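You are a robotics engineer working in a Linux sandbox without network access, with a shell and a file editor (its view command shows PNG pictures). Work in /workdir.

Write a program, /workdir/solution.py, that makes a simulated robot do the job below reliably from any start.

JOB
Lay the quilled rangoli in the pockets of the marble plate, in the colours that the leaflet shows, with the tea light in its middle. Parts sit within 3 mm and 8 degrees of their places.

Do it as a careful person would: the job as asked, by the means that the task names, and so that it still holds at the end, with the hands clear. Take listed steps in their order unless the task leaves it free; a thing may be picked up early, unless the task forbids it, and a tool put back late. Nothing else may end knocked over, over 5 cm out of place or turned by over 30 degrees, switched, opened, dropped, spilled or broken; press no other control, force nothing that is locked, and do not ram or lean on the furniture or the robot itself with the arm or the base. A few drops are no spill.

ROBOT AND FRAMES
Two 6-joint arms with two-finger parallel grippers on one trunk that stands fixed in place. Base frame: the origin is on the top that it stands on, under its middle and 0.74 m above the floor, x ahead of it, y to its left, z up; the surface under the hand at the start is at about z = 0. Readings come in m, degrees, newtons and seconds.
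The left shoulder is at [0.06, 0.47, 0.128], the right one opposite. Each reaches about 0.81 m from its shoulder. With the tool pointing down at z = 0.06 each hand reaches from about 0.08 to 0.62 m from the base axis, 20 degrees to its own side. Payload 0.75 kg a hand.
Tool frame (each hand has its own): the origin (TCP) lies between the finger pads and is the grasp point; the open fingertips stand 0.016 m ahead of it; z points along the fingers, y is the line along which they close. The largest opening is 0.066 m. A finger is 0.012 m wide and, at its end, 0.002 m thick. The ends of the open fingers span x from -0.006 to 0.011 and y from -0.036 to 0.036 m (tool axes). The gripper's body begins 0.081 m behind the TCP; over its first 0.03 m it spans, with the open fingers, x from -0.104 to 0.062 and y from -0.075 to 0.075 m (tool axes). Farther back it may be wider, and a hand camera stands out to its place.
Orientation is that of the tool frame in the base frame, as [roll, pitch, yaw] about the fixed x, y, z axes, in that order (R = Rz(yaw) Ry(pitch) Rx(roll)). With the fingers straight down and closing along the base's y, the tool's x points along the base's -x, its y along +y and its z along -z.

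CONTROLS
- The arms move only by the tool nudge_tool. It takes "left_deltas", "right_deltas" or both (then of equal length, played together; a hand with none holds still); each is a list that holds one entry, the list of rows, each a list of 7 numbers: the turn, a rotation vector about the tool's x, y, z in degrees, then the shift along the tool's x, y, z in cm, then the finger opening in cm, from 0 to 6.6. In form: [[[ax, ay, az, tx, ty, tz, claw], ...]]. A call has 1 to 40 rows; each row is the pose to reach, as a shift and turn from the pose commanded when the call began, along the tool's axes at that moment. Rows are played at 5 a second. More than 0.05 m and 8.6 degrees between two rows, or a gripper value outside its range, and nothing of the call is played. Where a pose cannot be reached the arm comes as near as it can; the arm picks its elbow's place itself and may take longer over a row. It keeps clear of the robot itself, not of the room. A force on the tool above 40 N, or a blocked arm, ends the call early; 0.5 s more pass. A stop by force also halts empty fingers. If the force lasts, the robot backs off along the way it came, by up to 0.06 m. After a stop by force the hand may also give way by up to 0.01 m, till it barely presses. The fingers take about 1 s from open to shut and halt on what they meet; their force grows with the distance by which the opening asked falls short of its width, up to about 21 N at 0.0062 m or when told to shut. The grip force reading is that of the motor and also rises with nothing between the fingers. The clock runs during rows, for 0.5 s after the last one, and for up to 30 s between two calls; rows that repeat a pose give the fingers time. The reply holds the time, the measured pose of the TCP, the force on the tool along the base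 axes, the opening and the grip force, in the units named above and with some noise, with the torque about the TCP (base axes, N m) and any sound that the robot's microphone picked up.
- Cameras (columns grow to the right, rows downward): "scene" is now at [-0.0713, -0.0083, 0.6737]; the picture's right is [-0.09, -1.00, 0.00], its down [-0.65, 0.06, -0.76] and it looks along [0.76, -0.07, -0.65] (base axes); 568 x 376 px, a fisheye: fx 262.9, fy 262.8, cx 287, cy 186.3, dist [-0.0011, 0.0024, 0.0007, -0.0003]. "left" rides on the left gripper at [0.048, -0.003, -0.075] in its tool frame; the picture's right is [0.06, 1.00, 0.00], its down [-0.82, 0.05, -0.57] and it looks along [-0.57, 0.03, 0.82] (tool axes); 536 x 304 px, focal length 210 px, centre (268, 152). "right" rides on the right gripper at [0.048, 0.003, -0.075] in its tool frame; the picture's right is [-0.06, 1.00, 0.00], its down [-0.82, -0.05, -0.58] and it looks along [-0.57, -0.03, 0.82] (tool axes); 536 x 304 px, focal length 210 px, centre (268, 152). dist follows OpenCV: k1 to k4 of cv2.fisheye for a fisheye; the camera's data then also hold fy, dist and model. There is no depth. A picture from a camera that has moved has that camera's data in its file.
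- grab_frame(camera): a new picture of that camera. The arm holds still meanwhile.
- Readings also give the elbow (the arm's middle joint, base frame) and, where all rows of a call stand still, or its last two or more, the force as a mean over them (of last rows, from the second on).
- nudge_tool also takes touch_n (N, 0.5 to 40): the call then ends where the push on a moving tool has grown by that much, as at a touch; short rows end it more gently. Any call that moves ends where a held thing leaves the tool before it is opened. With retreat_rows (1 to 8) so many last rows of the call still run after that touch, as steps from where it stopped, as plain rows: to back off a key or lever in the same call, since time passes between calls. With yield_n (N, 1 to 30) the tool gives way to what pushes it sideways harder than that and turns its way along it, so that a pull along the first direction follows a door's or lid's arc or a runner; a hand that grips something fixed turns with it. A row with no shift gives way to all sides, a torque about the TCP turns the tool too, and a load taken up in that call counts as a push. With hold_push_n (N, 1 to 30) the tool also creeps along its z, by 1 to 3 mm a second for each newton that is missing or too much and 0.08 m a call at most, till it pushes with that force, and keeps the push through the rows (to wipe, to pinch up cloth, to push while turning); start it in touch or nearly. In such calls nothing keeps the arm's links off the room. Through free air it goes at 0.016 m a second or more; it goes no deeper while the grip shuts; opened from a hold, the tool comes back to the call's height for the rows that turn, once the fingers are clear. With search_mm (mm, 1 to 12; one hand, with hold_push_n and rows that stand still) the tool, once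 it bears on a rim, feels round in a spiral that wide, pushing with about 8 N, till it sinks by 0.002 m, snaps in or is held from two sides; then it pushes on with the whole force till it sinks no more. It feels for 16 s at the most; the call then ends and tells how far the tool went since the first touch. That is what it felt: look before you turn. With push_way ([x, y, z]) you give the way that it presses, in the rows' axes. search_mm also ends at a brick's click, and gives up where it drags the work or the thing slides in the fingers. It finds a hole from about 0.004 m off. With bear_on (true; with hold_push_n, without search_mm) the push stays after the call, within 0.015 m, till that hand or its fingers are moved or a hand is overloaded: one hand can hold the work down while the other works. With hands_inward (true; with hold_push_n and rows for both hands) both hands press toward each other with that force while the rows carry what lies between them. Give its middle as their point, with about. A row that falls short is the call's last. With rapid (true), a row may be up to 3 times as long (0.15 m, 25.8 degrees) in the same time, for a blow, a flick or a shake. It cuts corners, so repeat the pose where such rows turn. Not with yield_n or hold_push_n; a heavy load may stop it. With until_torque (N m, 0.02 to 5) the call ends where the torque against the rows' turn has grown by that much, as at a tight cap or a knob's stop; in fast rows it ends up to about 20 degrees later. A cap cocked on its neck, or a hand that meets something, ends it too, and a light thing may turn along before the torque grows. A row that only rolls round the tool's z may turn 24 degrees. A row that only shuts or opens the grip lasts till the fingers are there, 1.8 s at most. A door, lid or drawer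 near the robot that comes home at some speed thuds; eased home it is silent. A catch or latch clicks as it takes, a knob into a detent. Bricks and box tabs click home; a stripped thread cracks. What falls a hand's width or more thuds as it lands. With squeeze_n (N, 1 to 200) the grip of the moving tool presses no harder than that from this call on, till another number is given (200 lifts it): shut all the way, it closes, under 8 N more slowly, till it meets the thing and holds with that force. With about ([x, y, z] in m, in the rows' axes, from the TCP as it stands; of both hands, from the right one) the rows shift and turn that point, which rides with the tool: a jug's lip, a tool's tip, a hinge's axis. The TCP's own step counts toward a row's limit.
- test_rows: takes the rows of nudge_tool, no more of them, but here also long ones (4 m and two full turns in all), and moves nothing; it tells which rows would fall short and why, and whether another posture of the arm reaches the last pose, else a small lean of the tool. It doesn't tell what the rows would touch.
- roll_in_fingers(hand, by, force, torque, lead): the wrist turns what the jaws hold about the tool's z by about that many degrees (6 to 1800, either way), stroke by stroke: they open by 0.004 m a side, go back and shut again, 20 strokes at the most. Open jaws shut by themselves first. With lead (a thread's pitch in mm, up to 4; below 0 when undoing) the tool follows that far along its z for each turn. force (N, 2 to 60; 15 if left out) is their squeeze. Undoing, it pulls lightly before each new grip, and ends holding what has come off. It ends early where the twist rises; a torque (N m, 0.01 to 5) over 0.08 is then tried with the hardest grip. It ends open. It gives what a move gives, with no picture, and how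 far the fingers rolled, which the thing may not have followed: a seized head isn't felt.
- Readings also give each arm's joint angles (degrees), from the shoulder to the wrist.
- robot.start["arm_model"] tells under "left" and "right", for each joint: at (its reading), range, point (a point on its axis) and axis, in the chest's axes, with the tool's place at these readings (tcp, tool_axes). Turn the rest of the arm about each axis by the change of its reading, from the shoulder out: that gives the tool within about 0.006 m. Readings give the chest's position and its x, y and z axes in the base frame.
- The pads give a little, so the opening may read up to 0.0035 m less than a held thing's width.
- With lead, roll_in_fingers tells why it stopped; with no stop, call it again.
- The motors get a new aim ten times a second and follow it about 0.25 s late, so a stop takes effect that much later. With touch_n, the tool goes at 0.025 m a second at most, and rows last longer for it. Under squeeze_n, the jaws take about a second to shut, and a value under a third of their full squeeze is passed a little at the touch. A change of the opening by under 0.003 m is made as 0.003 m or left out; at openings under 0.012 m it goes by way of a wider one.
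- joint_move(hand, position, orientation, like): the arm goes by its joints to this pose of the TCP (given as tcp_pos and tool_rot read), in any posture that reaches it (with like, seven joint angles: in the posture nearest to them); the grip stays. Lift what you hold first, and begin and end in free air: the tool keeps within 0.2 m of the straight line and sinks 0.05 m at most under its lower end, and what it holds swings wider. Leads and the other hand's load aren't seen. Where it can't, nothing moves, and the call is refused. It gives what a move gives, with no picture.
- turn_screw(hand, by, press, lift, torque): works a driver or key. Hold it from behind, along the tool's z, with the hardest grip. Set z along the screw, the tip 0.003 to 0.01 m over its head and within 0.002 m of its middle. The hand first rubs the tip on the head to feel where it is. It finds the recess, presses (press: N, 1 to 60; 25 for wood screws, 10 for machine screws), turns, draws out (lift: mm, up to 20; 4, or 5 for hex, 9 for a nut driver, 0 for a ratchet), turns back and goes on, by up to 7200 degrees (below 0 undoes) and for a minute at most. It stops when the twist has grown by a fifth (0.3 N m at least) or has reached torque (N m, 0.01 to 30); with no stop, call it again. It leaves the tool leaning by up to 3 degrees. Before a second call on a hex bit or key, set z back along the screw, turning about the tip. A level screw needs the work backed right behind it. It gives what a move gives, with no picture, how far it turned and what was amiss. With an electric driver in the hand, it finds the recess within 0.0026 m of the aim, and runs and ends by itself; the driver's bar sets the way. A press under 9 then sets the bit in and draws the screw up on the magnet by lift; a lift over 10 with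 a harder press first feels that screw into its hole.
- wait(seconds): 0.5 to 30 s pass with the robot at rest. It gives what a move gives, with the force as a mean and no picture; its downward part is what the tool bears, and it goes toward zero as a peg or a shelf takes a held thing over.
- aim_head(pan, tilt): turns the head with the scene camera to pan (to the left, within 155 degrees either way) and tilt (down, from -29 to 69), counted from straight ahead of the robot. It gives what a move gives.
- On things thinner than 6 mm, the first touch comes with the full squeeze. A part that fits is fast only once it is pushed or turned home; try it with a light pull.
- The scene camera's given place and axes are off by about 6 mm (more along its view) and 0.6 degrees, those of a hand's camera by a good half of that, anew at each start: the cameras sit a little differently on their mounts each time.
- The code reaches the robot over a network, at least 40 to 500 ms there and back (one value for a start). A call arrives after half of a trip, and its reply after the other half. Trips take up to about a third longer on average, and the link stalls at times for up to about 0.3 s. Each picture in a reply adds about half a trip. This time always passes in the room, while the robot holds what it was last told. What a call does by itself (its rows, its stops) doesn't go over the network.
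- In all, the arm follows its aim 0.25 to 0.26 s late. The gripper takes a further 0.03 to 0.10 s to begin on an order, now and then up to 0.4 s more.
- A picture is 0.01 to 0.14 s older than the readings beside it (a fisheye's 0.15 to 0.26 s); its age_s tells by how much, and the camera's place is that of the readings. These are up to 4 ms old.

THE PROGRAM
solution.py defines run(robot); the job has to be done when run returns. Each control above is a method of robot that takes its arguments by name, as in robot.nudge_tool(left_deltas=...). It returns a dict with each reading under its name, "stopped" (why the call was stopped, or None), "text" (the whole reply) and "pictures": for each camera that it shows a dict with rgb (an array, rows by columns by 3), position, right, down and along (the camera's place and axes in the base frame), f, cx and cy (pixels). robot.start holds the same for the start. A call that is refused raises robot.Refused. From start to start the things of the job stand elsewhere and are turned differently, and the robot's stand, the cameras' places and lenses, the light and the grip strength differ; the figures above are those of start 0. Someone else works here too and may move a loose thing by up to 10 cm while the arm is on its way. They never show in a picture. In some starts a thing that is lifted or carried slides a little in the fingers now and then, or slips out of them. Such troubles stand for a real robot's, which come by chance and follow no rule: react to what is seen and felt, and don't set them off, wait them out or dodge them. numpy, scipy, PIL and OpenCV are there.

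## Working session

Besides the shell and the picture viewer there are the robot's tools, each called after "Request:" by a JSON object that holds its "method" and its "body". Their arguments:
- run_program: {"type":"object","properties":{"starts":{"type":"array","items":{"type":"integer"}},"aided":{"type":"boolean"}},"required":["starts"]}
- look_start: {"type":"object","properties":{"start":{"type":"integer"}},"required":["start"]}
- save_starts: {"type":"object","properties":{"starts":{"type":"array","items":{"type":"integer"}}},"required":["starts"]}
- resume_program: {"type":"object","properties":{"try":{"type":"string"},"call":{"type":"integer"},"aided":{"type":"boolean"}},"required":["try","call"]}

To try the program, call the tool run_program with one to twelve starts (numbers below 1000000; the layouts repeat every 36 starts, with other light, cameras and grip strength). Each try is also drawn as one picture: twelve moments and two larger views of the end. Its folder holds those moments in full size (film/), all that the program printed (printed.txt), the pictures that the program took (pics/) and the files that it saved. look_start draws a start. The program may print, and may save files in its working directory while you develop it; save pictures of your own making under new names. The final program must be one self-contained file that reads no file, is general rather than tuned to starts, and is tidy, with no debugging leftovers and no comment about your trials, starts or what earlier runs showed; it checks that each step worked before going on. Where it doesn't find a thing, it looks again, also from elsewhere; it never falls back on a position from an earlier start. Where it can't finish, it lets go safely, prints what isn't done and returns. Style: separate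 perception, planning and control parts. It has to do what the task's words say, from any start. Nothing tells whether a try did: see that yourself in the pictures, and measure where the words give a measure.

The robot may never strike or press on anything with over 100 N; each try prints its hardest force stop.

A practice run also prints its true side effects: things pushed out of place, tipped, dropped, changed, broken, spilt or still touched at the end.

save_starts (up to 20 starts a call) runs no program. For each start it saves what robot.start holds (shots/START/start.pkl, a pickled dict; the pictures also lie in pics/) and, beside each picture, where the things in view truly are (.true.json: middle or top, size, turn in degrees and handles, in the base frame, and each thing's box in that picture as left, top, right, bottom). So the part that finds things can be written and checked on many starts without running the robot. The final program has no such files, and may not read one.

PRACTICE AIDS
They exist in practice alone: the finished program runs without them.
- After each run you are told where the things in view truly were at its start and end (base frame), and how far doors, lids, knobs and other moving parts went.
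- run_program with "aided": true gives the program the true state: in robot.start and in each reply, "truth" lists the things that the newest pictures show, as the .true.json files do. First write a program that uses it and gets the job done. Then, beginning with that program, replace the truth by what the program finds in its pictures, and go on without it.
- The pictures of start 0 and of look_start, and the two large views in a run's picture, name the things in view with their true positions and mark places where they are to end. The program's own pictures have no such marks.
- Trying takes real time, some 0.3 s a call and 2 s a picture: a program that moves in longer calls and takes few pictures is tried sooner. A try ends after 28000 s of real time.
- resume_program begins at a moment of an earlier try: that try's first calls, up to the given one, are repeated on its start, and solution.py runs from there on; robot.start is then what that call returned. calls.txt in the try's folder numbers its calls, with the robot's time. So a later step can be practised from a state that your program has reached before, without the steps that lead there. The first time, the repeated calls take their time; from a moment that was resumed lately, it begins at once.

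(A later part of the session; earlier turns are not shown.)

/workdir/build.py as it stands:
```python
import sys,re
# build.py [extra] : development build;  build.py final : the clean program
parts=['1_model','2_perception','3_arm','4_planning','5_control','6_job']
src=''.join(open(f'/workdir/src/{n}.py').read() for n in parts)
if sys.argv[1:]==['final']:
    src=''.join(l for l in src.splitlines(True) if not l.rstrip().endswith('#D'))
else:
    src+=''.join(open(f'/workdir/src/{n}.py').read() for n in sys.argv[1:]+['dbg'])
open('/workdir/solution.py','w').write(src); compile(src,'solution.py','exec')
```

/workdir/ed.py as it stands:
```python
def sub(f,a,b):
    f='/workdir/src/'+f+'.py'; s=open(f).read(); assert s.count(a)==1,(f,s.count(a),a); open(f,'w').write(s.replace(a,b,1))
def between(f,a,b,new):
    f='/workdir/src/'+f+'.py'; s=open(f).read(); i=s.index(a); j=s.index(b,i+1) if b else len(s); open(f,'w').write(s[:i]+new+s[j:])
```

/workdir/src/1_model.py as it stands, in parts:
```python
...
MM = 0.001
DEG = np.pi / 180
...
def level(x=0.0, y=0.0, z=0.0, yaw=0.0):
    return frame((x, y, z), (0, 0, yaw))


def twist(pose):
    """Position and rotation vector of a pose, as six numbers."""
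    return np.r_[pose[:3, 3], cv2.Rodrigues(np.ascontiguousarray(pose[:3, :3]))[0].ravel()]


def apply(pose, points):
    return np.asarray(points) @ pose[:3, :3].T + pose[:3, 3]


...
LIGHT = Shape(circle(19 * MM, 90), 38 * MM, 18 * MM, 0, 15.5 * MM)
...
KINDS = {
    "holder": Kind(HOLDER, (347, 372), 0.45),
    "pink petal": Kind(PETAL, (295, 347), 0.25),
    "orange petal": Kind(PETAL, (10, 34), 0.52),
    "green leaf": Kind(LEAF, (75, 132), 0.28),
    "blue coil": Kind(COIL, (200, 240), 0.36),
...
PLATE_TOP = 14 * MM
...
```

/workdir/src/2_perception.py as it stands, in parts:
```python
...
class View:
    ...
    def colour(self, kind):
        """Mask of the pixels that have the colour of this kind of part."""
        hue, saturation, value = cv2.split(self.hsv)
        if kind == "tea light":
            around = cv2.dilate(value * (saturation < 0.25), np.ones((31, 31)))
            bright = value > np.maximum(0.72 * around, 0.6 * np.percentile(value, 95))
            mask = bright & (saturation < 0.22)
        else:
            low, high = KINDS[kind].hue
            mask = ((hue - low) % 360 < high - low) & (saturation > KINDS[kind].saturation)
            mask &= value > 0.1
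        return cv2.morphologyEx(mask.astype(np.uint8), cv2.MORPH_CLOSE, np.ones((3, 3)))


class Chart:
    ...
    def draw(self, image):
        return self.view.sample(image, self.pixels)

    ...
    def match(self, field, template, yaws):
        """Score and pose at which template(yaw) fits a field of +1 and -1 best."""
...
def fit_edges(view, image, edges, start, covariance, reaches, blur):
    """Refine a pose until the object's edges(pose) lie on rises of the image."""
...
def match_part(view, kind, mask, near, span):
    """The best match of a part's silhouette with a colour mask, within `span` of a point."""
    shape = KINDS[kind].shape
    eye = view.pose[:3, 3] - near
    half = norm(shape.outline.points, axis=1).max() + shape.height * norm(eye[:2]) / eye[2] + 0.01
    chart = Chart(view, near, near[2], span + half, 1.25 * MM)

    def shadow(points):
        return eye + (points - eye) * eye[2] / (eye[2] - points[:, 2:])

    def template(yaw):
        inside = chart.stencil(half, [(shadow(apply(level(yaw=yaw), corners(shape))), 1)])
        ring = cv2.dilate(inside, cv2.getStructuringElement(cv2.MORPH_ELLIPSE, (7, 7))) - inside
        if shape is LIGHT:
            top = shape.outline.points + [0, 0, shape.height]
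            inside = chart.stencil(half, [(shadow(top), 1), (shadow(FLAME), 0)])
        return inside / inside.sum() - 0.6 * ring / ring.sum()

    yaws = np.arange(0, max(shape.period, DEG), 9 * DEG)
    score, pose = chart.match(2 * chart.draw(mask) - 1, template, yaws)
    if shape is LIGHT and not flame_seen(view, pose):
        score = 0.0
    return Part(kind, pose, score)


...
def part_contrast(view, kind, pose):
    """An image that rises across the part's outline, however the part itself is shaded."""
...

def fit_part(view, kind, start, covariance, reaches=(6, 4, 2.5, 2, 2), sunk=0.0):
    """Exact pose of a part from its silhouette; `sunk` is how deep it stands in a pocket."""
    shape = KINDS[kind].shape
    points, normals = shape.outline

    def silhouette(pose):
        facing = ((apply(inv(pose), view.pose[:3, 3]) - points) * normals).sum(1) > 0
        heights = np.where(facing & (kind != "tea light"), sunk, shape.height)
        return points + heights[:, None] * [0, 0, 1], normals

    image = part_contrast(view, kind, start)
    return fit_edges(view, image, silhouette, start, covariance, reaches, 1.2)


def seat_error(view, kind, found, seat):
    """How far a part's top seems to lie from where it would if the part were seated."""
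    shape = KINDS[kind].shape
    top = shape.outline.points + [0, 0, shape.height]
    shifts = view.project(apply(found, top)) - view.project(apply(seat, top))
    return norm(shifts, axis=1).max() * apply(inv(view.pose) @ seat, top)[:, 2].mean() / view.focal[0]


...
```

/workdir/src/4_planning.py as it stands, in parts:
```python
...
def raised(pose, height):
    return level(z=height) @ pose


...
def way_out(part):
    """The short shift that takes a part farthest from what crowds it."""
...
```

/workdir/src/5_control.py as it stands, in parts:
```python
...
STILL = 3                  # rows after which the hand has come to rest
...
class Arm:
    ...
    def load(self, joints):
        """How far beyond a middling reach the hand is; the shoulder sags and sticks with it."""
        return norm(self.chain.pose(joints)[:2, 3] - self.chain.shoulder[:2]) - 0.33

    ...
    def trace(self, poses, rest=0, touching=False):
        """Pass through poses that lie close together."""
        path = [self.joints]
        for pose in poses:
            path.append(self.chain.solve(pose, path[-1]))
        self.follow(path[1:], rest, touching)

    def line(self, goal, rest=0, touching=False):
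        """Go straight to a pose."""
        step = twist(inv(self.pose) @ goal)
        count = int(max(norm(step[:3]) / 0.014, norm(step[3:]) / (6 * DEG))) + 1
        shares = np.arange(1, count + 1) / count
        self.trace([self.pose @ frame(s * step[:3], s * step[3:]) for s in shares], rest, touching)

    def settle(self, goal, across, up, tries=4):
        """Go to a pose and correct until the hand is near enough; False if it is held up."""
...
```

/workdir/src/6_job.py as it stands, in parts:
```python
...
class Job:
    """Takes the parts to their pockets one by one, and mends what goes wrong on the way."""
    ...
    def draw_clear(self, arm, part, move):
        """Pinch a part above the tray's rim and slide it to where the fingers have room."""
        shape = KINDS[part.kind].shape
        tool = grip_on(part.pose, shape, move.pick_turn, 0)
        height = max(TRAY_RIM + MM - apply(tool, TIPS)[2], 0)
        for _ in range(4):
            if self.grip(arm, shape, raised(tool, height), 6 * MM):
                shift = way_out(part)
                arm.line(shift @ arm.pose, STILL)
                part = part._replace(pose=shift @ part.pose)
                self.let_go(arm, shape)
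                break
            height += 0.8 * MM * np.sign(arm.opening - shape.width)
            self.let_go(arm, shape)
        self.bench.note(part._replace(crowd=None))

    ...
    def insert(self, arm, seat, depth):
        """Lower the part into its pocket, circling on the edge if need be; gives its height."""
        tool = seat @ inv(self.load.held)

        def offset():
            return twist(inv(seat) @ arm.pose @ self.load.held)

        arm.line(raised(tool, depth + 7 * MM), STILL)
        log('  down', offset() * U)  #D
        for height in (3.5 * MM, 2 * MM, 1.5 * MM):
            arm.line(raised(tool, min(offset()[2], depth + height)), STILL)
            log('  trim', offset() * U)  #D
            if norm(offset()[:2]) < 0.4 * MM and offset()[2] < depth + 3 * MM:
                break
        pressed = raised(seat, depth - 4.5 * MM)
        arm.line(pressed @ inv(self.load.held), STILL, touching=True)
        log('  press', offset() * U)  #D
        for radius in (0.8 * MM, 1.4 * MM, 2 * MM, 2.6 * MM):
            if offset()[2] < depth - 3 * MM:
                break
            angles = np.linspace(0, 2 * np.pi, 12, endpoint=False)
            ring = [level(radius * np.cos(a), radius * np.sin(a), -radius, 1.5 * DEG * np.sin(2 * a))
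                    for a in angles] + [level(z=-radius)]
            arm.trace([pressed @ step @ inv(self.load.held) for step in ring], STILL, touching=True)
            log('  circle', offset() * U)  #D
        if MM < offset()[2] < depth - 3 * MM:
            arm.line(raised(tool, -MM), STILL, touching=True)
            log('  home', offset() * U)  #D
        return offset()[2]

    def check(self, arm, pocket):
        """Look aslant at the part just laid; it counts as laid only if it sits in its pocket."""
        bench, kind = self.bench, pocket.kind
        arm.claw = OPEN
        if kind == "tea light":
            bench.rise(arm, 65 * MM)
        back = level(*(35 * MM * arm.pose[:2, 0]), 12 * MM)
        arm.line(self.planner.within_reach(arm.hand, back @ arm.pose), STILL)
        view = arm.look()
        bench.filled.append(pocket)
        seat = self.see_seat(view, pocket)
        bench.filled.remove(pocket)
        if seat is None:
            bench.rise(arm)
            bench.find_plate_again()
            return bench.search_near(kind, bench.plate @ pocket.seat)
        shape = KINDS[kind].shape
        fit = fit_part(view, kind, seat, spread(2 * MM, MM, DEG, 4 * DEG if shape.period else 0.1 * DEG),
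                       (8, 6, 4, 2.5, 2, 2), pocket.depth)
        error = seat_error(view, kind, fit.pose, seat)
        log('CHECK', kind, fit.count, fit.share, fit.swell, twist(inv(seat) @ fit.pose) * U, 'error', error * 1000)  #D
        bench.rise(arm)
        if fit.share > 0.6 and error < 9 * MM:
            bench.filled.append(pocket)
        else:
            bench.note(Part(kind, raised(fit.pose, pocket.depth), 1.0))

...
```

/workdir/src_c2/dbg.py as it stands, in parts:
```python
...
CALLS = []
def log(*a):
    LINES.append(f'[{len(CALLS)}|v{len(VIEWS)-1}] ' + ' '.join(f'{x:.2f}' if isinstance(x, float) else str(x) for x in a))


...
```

View /workdir/v/a.png

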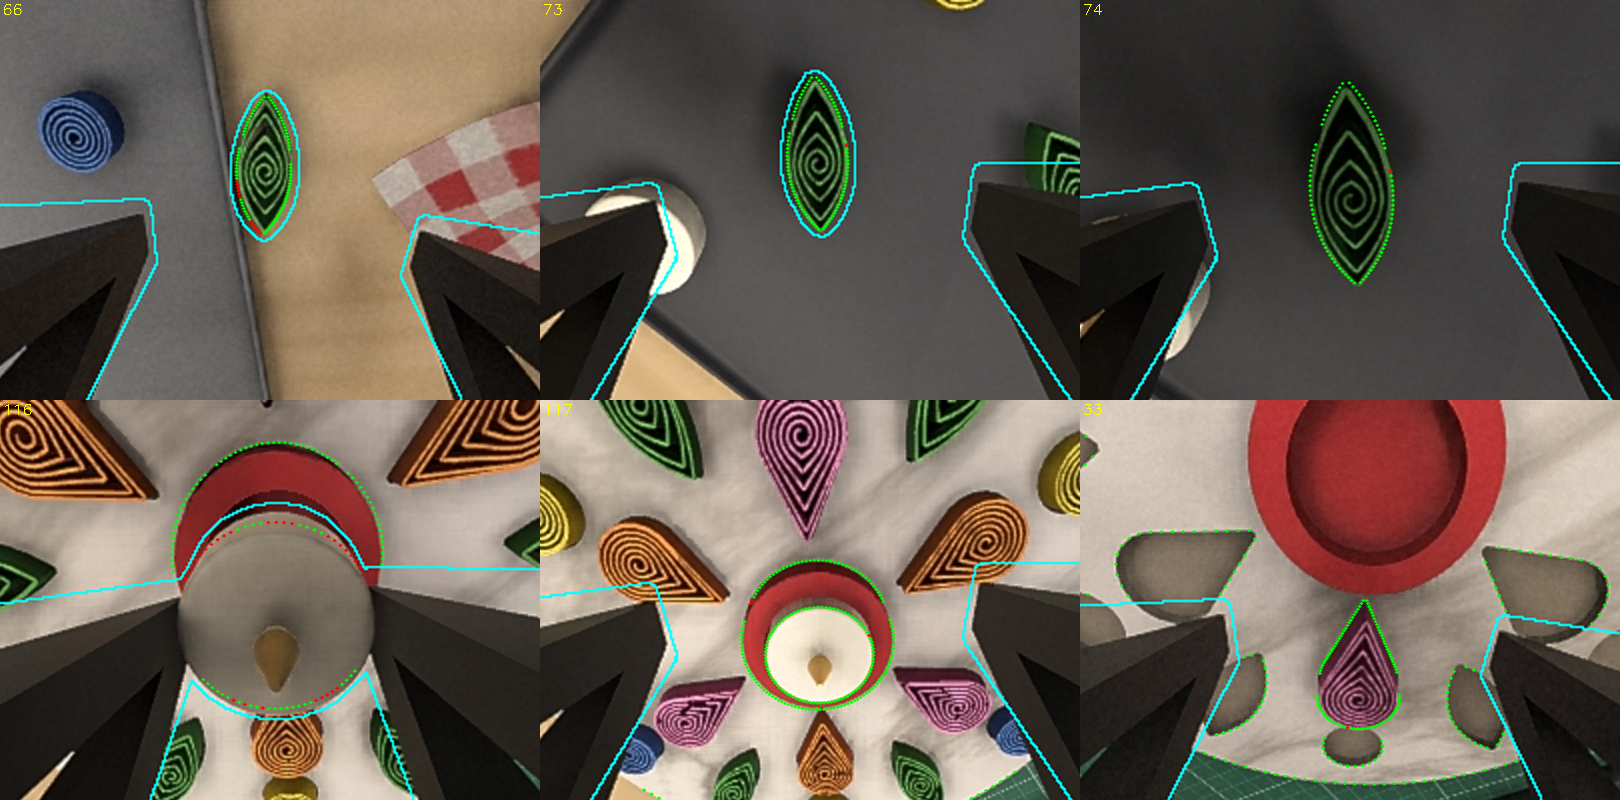

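```bash
cd /workdir && cat > e2.py <<'E'
from ed import *
sub('2_perception','''    score, pose = chart.match(2 * chart.draw(mask) - 1, template, yaws)
''','''    drawn = chart.draw(mask)
    if shape is not LIGHT:
        drawn = cv2.morphologyEx(drawn, cv2.MORPH_CLOSE, np.ones((3, 3)))
    score, pose = chart.match(2 * drawn - 1, template, yaws)
''')
sub('2_perception','''    if kind == "tea light":
        return -view.linear.min(2)
    body =''','''    body =''')
between('2_perception','def fit_part(','def seat_error','''def fit_part(view, kind, start, covariance, reaches=(6, 4, 2.5, 2, 2), sunk=0.0):
    """Exact pose of a part from its silhouette; `sunk` is how deep it stands in a pocket."""
    shape = KINDS[kind].shape
    points, normals = shape.outline
    if shape is not LIGHT:
        image = part_contrast(view, kind, start)
    elif start[2, 3] > PLATE_TOP + 2 * MM:       # white against the red holder
        image = np.minimum(view.hsv[..., 1], 0.55)
    else:                                        # on a grey tray only its top stands out
        image, sunk = -view.linear.min(2), shape.height

    def silhouette(pose):
        facing = ((apply(inv(pose), view.pose[:3, 3]) - points) * normals).sum(1) > 0
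        return points + np.where(facing, sunk, shape.height)[:, None] * [0, 0, 1], normals

    return fit_edges(view, image, silhouette, start, covariance, reaches, 1.2)


''')
sub('6_job','''                shift = way_out(part)
                arm.line(shift @ arm.pose, STILL)
                part = part._replace(pose=shift @ part.pose)
''','''                shift, start = way_out(part), arm.pose
                arm.settle(raised(start, 4 * MM), 3 * MM, 1.5 * MM, 2)
                arm.line(raised(shift @ start, 4 * MM))
                arm.line(raised(shift @ start, MM), STILL)
                part = part._replace(pose=shift @ part.pose)
''')
sub('6_job','Pinch a part above the tray\'s rim and slide it to','Pinch a part above the tray\'s rim and shift it to')
between('6_job','        pressed = raised(seat, depth - 4.5','        return offset()[2]','''        middle = np.zeros(2)
        for radius in np.array([0, 0.5, 1, 1.4, 1.8, 2.4]) * MM:
            sunk = depth - 4.5 * MM - min(radius, MM)
            angles = np.linspace(0, 2 * np.pi, 12, endpoint=False) if radius else []
            ring = [level(*(middle + radius * np.array([np.cos(a), np.sin(a)])), sunk,
                          1.5 * DEG * np.sin(2 * a)) for a in angles] + [level(*middle, sunk)]
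            arm.trace([seat @ step @ inv(self.load.held) for step in ring], STILL, touching=True)
            log('  circle' if radius else '  press', offset() * U, middle * 1000)  #D
            if offset()[2] < depth - 3 * MM:
                break
            middle = np.clip(middle - 0.7 * offset()[:2], -4 * MM, 4 * MM)
        if MM < offset()[2] < depth - 3 * MM:
            arm.line(raised(tool, -MM), STILL, touching=True)
            log('  home', offset() * U)  #D
''')
sub('6_job','error < 9 * MM','error < 2.4 * MM')
E
python3 e2.py
cat > src/exp2.py <<'E'


_ins, _chk = Job.insert, Job.check
SEEN = set()
RNG = np.random.default_rng(1)


def bad_insert(self, arm, seat, depth):
    key = tuple(np.round(seat[:3, 3] / 0.012))
    if any(norm(seat[:3, 3] - s) < 0.005 for s in map(np.array, SEEN)):
        return _ins(self, arm, seat, depth)
    SEEN.add(tuple(seat[:3, 3]))
    a = RNG.uniform(0, 7); r = RNG.uniform(1.2, 2.5) * MM
    tool = seat @ level(r * np.cos(a), r * np.sin(a), 0, RNG.normal() * 2 * DEG) @ inv(self.load.held)
    arm.settle(raised(tool, depth + 3 * MM), 0.6 * MM, 2 * MM, 3)
    arm.line(raised(tool, depth - 1.5 * MM), STILL, touching=True)
    log('BAD', twist(inv(seat) @ arm.pose @ self.load.held) * U)
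    return 0


def chk(self, arm, pocket):
    n = len(CALLS)
    _chk(self, arm, pocket)
    r = [c[2] for c in CALLS[n:] if c[0] == 'grab_frame'][0]
    p = (self.bench.plate @ pocket.seat)[:2, 3]
    for t in r['truth']:
        if 'plate' not in t['name'] and norm(np.array(t['centre'][:2]) - p) < 0.02:
            log('TRUE', t['foot_top_z'], t['tilt'])


Job.insert, Job.check = bad_insert, chk
E
python3 build.py exp2
```

```text
(no output)
```

Request:
{"method": "run_program", "body": {"starts": [21], "aided": true}}

```text
start 21: the program ran to its end; ended at 1321 s after 685 calls; force stops 0; side effects: none; picture: runs/013_start21/film.png
truly, at the start (base frame, m): marble rangoli plate middle [0.318, -0.044, 0.007], turned -93.0 degrees; large quilled petal middle [0.395, 0.234, 0.012], turned -176.0 degrees; large quilled leaf middle [0.274, 0.311, 0.012], turned 90.0 degrees; large quilled coil middle [0.339, 0.278, 0.012], turned -96.0 degrees; large quilled petal middle [0.274, 0.159, 0.012], turned -93.0 degrees; large quilled leaf middle [0.446, 0.235, 0.012], turned -93.0 degrees; large quilled coil middle [0.338, 0.165, 0.012], turned 96.0 degrees; large quilled petal middle [0.281, 0.386, 0.008], turned -127.0 degrees; large quilled leaf middle [0.446, 0.311, 0.012], turned 83.0 degrees; large quilled coil middle [0.298, 0.247, 0.012], turned 73.0 degrees; large quilled petal middle [0.331, -0.269, 0.012], turned 101.0 degrees; large quilled leaf middle [0.274, -0.345, 0.012], turned -80.0 degrees; large quilled coil middle [0.331, -0.421, 0.012], turned -90.0 degrees; large quilled petal middle [0.274, -0.269, 0.012], turned 95.0 degrees; large quilled leaf middle [0.331, -0.345, 0.012], turned -88.0 degrees; large quilled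 coil middle [0.274, -0.421, 0.012], turned -96.0 degrees
truly, at the end (base frame, m): marble rangoli plate middle [0.318, -0.044, 0.007], turned -93.0 degrees; large quilled petal middle [0.292, 0.008, 0.017], turned 117.0 degrees; large quilled leaf middle [0.324, 0.046, 0.017], turned 87.0 degrees; large quilled coil middle [0.419, -0.049, 0.017], turned -95.0 degrees; large quilled petal middle [0.351, 0.005, 0.017], turned 58.0 degrees; large quilled leaf middle [0.243, 0.006, 0.017], turned -34.0 degrees; large quilled coil middle [0.375, 0.04, 0.017], turned 48.0 degrees; large quilled petal middle [0.286, -0.093, 0.017], turned -123.0 degrees; large quilled leaf middle [0.398, -0.005, 0.019], turned 26.0 degrees; large quilled coil middle [0.273, 0.046, 0.019], turned 36.0 degrees; large quilled petal middle [0.344, -0.096, 0.017], turned -64.0 degrees; large quilled leaf middle [0.394, -0.093, 0.017], turned 147.0 degrees; large quilled coil middle [0.218, -0.037, 0.019], turned -62.0 degrees; large quilled petal middle [0.377, -0.047, 0.019], turned -3.0 degrees; large quilled leaf middle [0.238, -0.085, 0.017], turned -154.0 degrees; large quilled coil middle [0.263, -0.128, 0.019], turned -40.0 degrees
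missing: []
cpu 84 calls 685 views 153
```

```bash
cd /workdir; grep "BAD\|CHECK\|TRUE" runs/013_start21/trace.txt | cut -c1-130;  python3 summ.py 013 | sed 's/ BAD[^]]*]//g; s/ TRUE[^]]*] [0-9]*//g'
```

```text
[72|v26] BAD [-1.25 -1.33  4.08  0.04  0.08  0.82]
[76|v27] CHECK holder 118 0.98 -0.11 [ 0.64 -1.04 -0.03 -2.01 -2.15  0.  ] error 1.25
[97|v30] BAD [0.33 0.46 5.48 0.09 0.32 0.95]
[101|v31] CHECK pink petal 89 0.93 -0.33 [ 0.13  0.05 -0.32 -0.34  1.57  0.01] error 0.91
[102|v31] TRUE [0.009, 0.024] 0
[119|v34] BAD [ 1.29  0.86  4.31  0.39 -0.26  0.98]
[123|v35] CHECK pink petal 86 0.90 1.20 [ 1.58  0.2   0.46 -0.34 -1.6   0.31] error 1.38
[124|v35] TRUE [0.009, 0.029] 7
[157|v41] BAD [ 1.18  0.19  2.47  0.19 -0.25  1.05]
[161|v42] CHECK pink petal 91 0.95 0.55 [ 0.01 -0.    0.04  0.24  0.89  0.76] error 0.45
[162|v42] TRUE [0.009, 0.028] 6
[182|v45] BAD [-1.1   1.86  4.32 -0.21  0.29 -0.9 ]
[186|v46] CHECK orange petal 83 0.86 0.45 [-1.16  0.41 -0.1   0.68 -0.88 -2.06] error 2.18
[205|v49] BAD [-0.45 -0.8   0.46 -0.61 -0.25 -0.73]
[209|v50] CHECK orange petal 88 0.92 -0.54 [ 0.06 -0.32 -0.24  1.02  1.85  0.26] error 1.10
[210|v50] TRUE [0.009, 0.024] 0
[229|v54] BAD [-0.93  1.8   3.76 -0.1   0.22 -0.04]
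[233|v55] CHECK orange petal 96 1.00 -0.49 [-0.9   0.22 -0.15 -0.3  -1.69  0.57] error 1.85
[234|v55] TRUE [0.009, 0.024] 0
[249|v58] BAD [-1.12  1.99  3.33 -0.04  0.04  2.18]
[253|v59] CHECK green leaf 85 0.97 0.84 [-0.79 -0.69 -0.06  2.81  0.58  3.12] error 2.43
[254|v59] TRUE [0.007, 0.031] 14
[274|v63] CHECK green leaf 88 1.00 -0.40 [ 0.58  0.09 -0.87 -0.72 -1.34  0.23] error 1.10
[275|v63] TRUE [0.009, 0.024] 0
[293|v66] BAD [ 4.16  0.75  3.67  0.05 -0.01 -0.35]
[297|v67] CHECK green leaf 88 1.00 -0.18 [ 2.57  0.38 -0.9   2.56 -0.99  2.93] error 3.08
[298|v67] TRUE [0.008, 0.032] 11
[318|v71] CHECK green leaf 77 0.88 -0.31 [ 2.74 -0.13 -0.91  2.46 -0.5   6.53] error 4.09
[319|v71] TRUE [0.007, 0.031] 13
[341|v75] CHECK green leaf 88 1.00 -0.11 [ 1.98 -0.24 -0.84 -0.03 -1.46  2.97] error 2.40
[342|v75] TRUE [0.009, 0.031] 9
[364|v79] CHECK green leaf 88 1.00 -0.63 [ 0.71  0.07 -0.8  -1.3  -0.65 -0.64] error 1.25
[365|v79] TRUE [0.009, 0.024] 0
[383|v82] BAD [-1.87  0.53  3.06 -0.08 -0.13  0.01]
[387|v83] CHECK green leaf 75 0.85 0.48 [-0.99 -0.38  0.18  2.3   0.05  2.11] error 1.90
[388|v83] TRUE [0.008, 0.03] 10
[408|v86] BAD [ 1.22  1.2   3.22  0.02 -0.09 -0.46]
[412|v87] CHECK green leaf 81 0.92 -0.23 [ 1.1  -0.13 -0.55  2.14 -0.7   3.13] error 2.14
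[429|v90] BAD [ 0.07 -1.86  3.86  0.15 -0.35  1.38]
[433|v91] CHECK green leaf 88 1.00 -0.68 [ 0.9   0.28 -0.98  0.14 -1.53 -1.17] error 1.48
[434|v91] TRUE [0.009, 0.024] 0
[450|v94] BAD [-0.94 -0.84  4.73  0.01  0.09  0.11]
[454|v95] CHECK green leaf 86 0.98 -0.60 [-0.54  0.48 -0.86  0.01  1.29  1.22] error 1.35
[455|v95] TRUE [0.009, 0.024] 0
[472|v98] BAD [ 0.49 -1.52  3.62 -0.09 -0.22 -1.37]
[476|v99] CHECK blue coil 55 0.86 0.43 [-0.81  0.22  0.17 -0.    0.78  0.  ] error 0.68
[477|v99] TRUE [0.007, 0.031] 16
[493|v102] BAD [-0.03  1.62  3.92 -0.19  0.09 -0.08]
[497|v103] CHECK blue coil 52 0.81 -1.24 [-0.    0.65 -0.27  0.39  0.29 -0.  ] error 0.64
[498|v103] TRUE [0.009, 0.024] 0
[555|v126] BAD [-2.23 -0.38  3.86 -0.26 -0.02 -1.06]
[559|v127] CHECK blue coil 58 0.91 0.33 [ 0.23  0.44 -0.03  0.97 -0.09 -0.  ] error 0.36
[560|v127] TRUE [0.007, 0.031] 18
[577|v130] BAD [ 4.27 -1.44  5.2  -0.13 -0.63  0.59]
[581|v131] CHECK yellow coil 37 0.58 0.84 [-0.91 -1.25  0.23  0.1   0.19 -0.  ] error 1.57
[582|v131] TRUE [0.007, 0.033] 23
[619|v140] CHECK yellow coil 58 0.91 -0.34 [ 0.41  0.31 -0.2   0.79 -0.01  0.  ] error 0.55
[620|v140] TRUE [0.009, 0.024] 0
[637|v143] BAD [-0.25  2.84  3.54  0.07  0.06 -0.97]
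[641|v144] CHECK yellow coil 58 0.91 0.36 [-0.25  0.    0.01 -0.65  0.57  0.  ] error 0.26
[656|v147] BAD [ 2.53  1.33  3.95 -0.03 -0.14  1.8 ]
[660|v148] CHECK yellow coil 45 0.70 0.29 [-0.53 -0.06  0.11 -0.31  0.4   0.  ] error 0.45
[661|v148] TRUE [0.008, 0.031] 18
[679|v151] BAD [ 0.38  0.7   5.36  0.03 -0.16 -0.79]
[684|v152] CHECK tea light 88 0.98 0.14 [ 0.12 -0.78  0.06 -1.19  1.26 -0.  ] error 0.76
## runs/013_start21
 ov0.80 calib 0.90 ov0.80 | v23 hol>0r c0 g55 e1.2 | v27 pin>2l c0 g26 e0.9 | v31 pin>1r c1 g26 e1.4 | v35 pin>3l c7 L15 room1 | v36 pin>3l c15 L15 room1 room0 g25 | v38 pin>3l c7 L15 g26 e0.5 | v42 ora>5r c1 g26 plate(126,1.00,-0.54,2.2) e2.2 | v46 ora>6r c1 g26 e1.1 | v50 ora>4r c1 L-8 insp(0.27,0.27) | v51 ora>4l c1 g26 e1.9 | v55 gre>8l c0 g18 e2.4 | v59 gre>8l c0 g20 held(0.92 -1.3,-0.0,0.3,-4) p-0 e1.1 | v63 gre>9l c0 g18 e3.1 | v67 gre>9l c0 g19 held(0.88 -2.7,0.0,0.5,-1) p1 e4.1 | v71 gre>9l c0 insp(0.85,0.70) g19 held(0.86 -2.7,-0.3,0.5,-8) p-1 e2.4 | v75 gre>9l c0 g18 p0 e1.2 | v79 gre>7l c5 L8 g18 e1.9 | v83 gre>11r c0 g18 e2.1 | v87 gre>10r c0 g18 e1.5 | v91 gre>12r c1 g18 e1.4 | v95 blu>14l c0 g22 e0.7 | v99 blu>13l c6 L-21 g22 e0.6 look look look look look look look look look look look look look look look look look look look look | v123 blu>15r c0 g22 e0.4 | v127 yel>16l c0 g22 e1.6 | v131 yel>16l c0 insp(0.70,1.00) | v132 yel>16l c0 insp(0.75,0.77) insp(0.71,0.53) look | v135 yel>16l c1 insp(0.67,0.95) room7 | v136 yel>16l c0 insp(0.75,0.77) insp(0.70,0.62) g24 held(0.65 -0.7,-0.3,-0.1,0) p3o2o1o1o1 e0.6 | v140 yel>18r c0 g22 e0.3 | v144 yel>17r c0 g22 e0.5 | v148 tea>19r c0 g37 e0.8
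```

```bash
cd /workdir && ls && wc -l src/*.py && cat src/1_model.py
```

```text
build.py
cal1.pkl
e1.py
e2.py
ed.py
geo.py
kin.py
mont.py
ov.py
pics
pv.py
replay.py
runs
shots
solution.py
src
src_c2
start0
summ.py
t1.py
t10.py
t11.py
t12.py
t13.py
t14.py
t15.py
t16.py
t17.py
t18.py
t19.py
t2.py
t20.py
t21.py
t22.py
t23.py
t3.py
t4.py
t5.py
t6.py
t7.py
t8.py
t9.py
up.py
v
  161 src/1_model.py
  374 src/2_perception.py
  115 src/3_arm.py
  219 src/4_planning.py
  148 src/5_control.py
  534 src/6_job.py
   44 src/dbg.py
   18 src/exp1.py
   31 src/exp2.py
 1644 total
"""Lay the quilled rangoli in the marble plate and set the tea light in its middle.

Sections: geometry, the things, perception, the arm's model, planning, control, the job.
Lengths are in metres and angles in radians; a pose is a 4 x 4 matrix in the base frame.
"""
from collections import namedtuple
from itertools import permutations

import cv2
import numpy as np
from numpy.linalg import inv, norm

MM = 0.001
DEG = np.pi / 180


# ------------------------------------------------------------------------------ geometry

def frame(position=(0, 0, 0), turn=(0, 0, 0)):
    """The pose with this position and rotation vector."""
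    pose = np.eye(4)
    pose[:3, :3] = cv2.Rodrigues(np.array(turn, float))[0]
    pose[:3, 3] = position
    return pose


def level(x=0.0, y=0.0, z=0.0, yaw=0.0):
    return frame((x, y, z), (0, 0, yaw))


def twist(pose):
    """Position and rotation vector of a pose, as six numbers."""
    return np.r_[pose[:3, 3], cv2.Rodrigues(np.ascontiguousarray(pose[:3, :3]))[0].ravel()]


def apply(pose, points):
    return np.asarray(points) @ pose[:3, :3].T + pose[:3, 3]


def yaw_of(pose):
    return np.arctan2(pose[1, 0], pose[0, 0])


def tilt_of(pose):
    return np.arccos(np.clip(pose[2, 2], -1, 1))


def wrap(angle, period=2 * np.pi):
    return (angle + period / 2) % period - period / 2


def apart(pose, other):
    """Distance between two poses as seen from above."""
    return norm(pose[:2, 3] - other[:2, 3])


def spread(across, up, tilt, yaw):
    """Covariance of a pose along its own axes, from standard deviations."""
    return np.diag(np.square([across, across, up, tilt, tilt, yaw]))


Outline = namedtuple("Outline", "points normals")


def outline(points, normals):
    return Outline(*(np.c_[a, np.zeros(len(a))] for a in (points, normals)))


def circle(radius, count):
    angles = (np.arange(count) + 0.5) * 2 * np.pi / count
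    normals = np.c_[np.cos(angles), np.sin(angles)]
    return outline(radius * normals, normals)


def teardrop(radius, tip, count):
    """A round end about the origin, with straight sides that meet at x = -tip."""
    end, side = np.pi - np.arccos(radius / tip), count // 4
    angles = np.linspace(-end, end, count - 2 * side)
    normals = np.c_[np.cos(angles), np.sin(angles)]
    line = np.linspace(radius * normals[-1], [-tip, 0], side + 2)[1:-1]
    return outline(np.vstack([radius * normals, line, line[::-1] * [1, -1]]),
                   np.vstack([normals, [normals[-1]] * side, [normals[0]] * side]))


def lens(half_length, half_width, count):
    radius = (half_length ** 2 + half_width ** 2) / (2 * half_width)
    end = np.arcsin(half_length / radius)
    angles = np.linspace(-end, end, count // 2 + 2)[1:-1]
    normals = np.c_[-np.sin(angles), np.cos(angles)]
    points = radius * normals - [0, radius - half_width]
    return outline(np.vstack([points, -points]), np.vstack([normals, -normals]))


# ---------------------------------------------------------------------------- the things

# A part's frame lies in its underside, where it is gripped, with x along its length.
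# `period` is the turn after which it looks the same (0: round), `grip` the pads' height on it.
Shape = namedtuple("Shape", "outline width height period grip")
PETAL = Shape(teardrop(13.5 * MM, 30.5 * MM, 96), 27 * MM, 15 * MM, 2 * np.pi, 10.5 * MM)
LEAF = Shape(lens(23 * MM, 9.4 * MM, 88), 18.8 * MM, 15 * MM, np.pi, 10.5 * MM)
COIL = Shape(circle(11.5 * MM, 64), 23 * MM, 15 * MM, 0, 10.5 * MM)
HOLDER = Shape(circle(28 * MM, 120), 56 * MM, 18 * MM, 0, 11.5 * MM)
LIGHT = Shape(circle(19 * MM, 90), 38 * MM, 18 * MM, 0, 15.5 * MM)
FLAME = np.vstack([circle(4 * MM, 12).points + [0, 0, 22 * MM], [0, 0, 18 * MM], [0, 0, 36 * MM]])

# `hue` is a range in degrees, `saturation` the least that the colour has.
Kind = namedtuple("Kind", "shape hue saturation")
KINDS = {
    "holder": Kind(HOLDER, (347, 372), 0.45),
    "pink petal": Kind(PETAL, (295, 347), 0.25),
    "orange petal": Kind(PETAL, (10, 34), 0.52),
    "green leaf": Kind(LEAF, (75, 132), 0.28),
    "blue coil": Kind(COIL, (200, 240), 0.36),
    "yellow coil": Kind(COIL, (42, 68), 0.5),
    "tea light": Kind(LIGHT, None, None),
}

PLATE_RADIUS = 125 * MM
PLATE_TOP = 14 * MM
POCKET_DEPTH = 4 * MM
RECESS_DEPTH = 9 * MM
TRAY_FLOOR, TRAY_RIM = 4 * MM, 12 * MM
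LEAFLET_WIDTH, LEAFLET_HEIGHT, LEAFLET_LEAN = 0.42, 0.28, 21 * DEG


class Pocket:
    """A place of the design. The plate's frame lies in its top, x through a pink petal."""

    def __init__(self, kind, edge, radius=0.0, angle=0.0, depth=POCKET_DEPTH, top=0.0):
        self.kind, self.edge, self.depth = kind, edge, depth
        self.mouth = level(z=top, yaw=angle * DEG) @ level(radius)
        self.seat = self.mouth @ level(z=-depth)


def leaflet_steps():
    """The pockets to fill, step by step in the leaflet's order."""
    petal = teardrop(14.1 * MM, 32.9 * MM, 36), 67 * MM
    leaf = lens(23.85 * MM, 10 * MM, 32), 90 * MM
    coil = circle(12.1 * MM, 24), 101 * MM
    return [
        [Pocket("holder", circle(28.6 * MM, 48))],
        [Pocket("pink petal", *petal, angle) for angle in (0, 120, 240)],
        [Pocket("orange petal", *petal, angle) for angle in (60, 180, 300)],
        [Pocket("green leaf", *leaf, angle) for angle in range(30, 360, 60)],
        [Pocket("blue coil", *coil, angle) for angle in (0, 120, 240)],
        [Pocket("yellow coil", *coil, angle) for angle in (60, 180, 300)],
        [Pocket("tea light", None, depth=RECESS_DEPTH, top=HOLDER.height - POCKET_DEPTH)],
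    ]


STEPS = leaflet_steps()
POCKETS = [pocket for step in STEPS for pocket in step]
PLATE_RIM = circle(PLATE_RADIUS, 180)

# A loose part as seen: its pose, how well its outline matched (1 at best) and, once it has been
# seen from close by, the points around it where a finger cannot go down.
Part = namedtuple("Part", "kind pose score crowd", defaults=[None])


def on_plate(pose, plate):
    return apart(pose, plate) < PLATE_RADIUS
```

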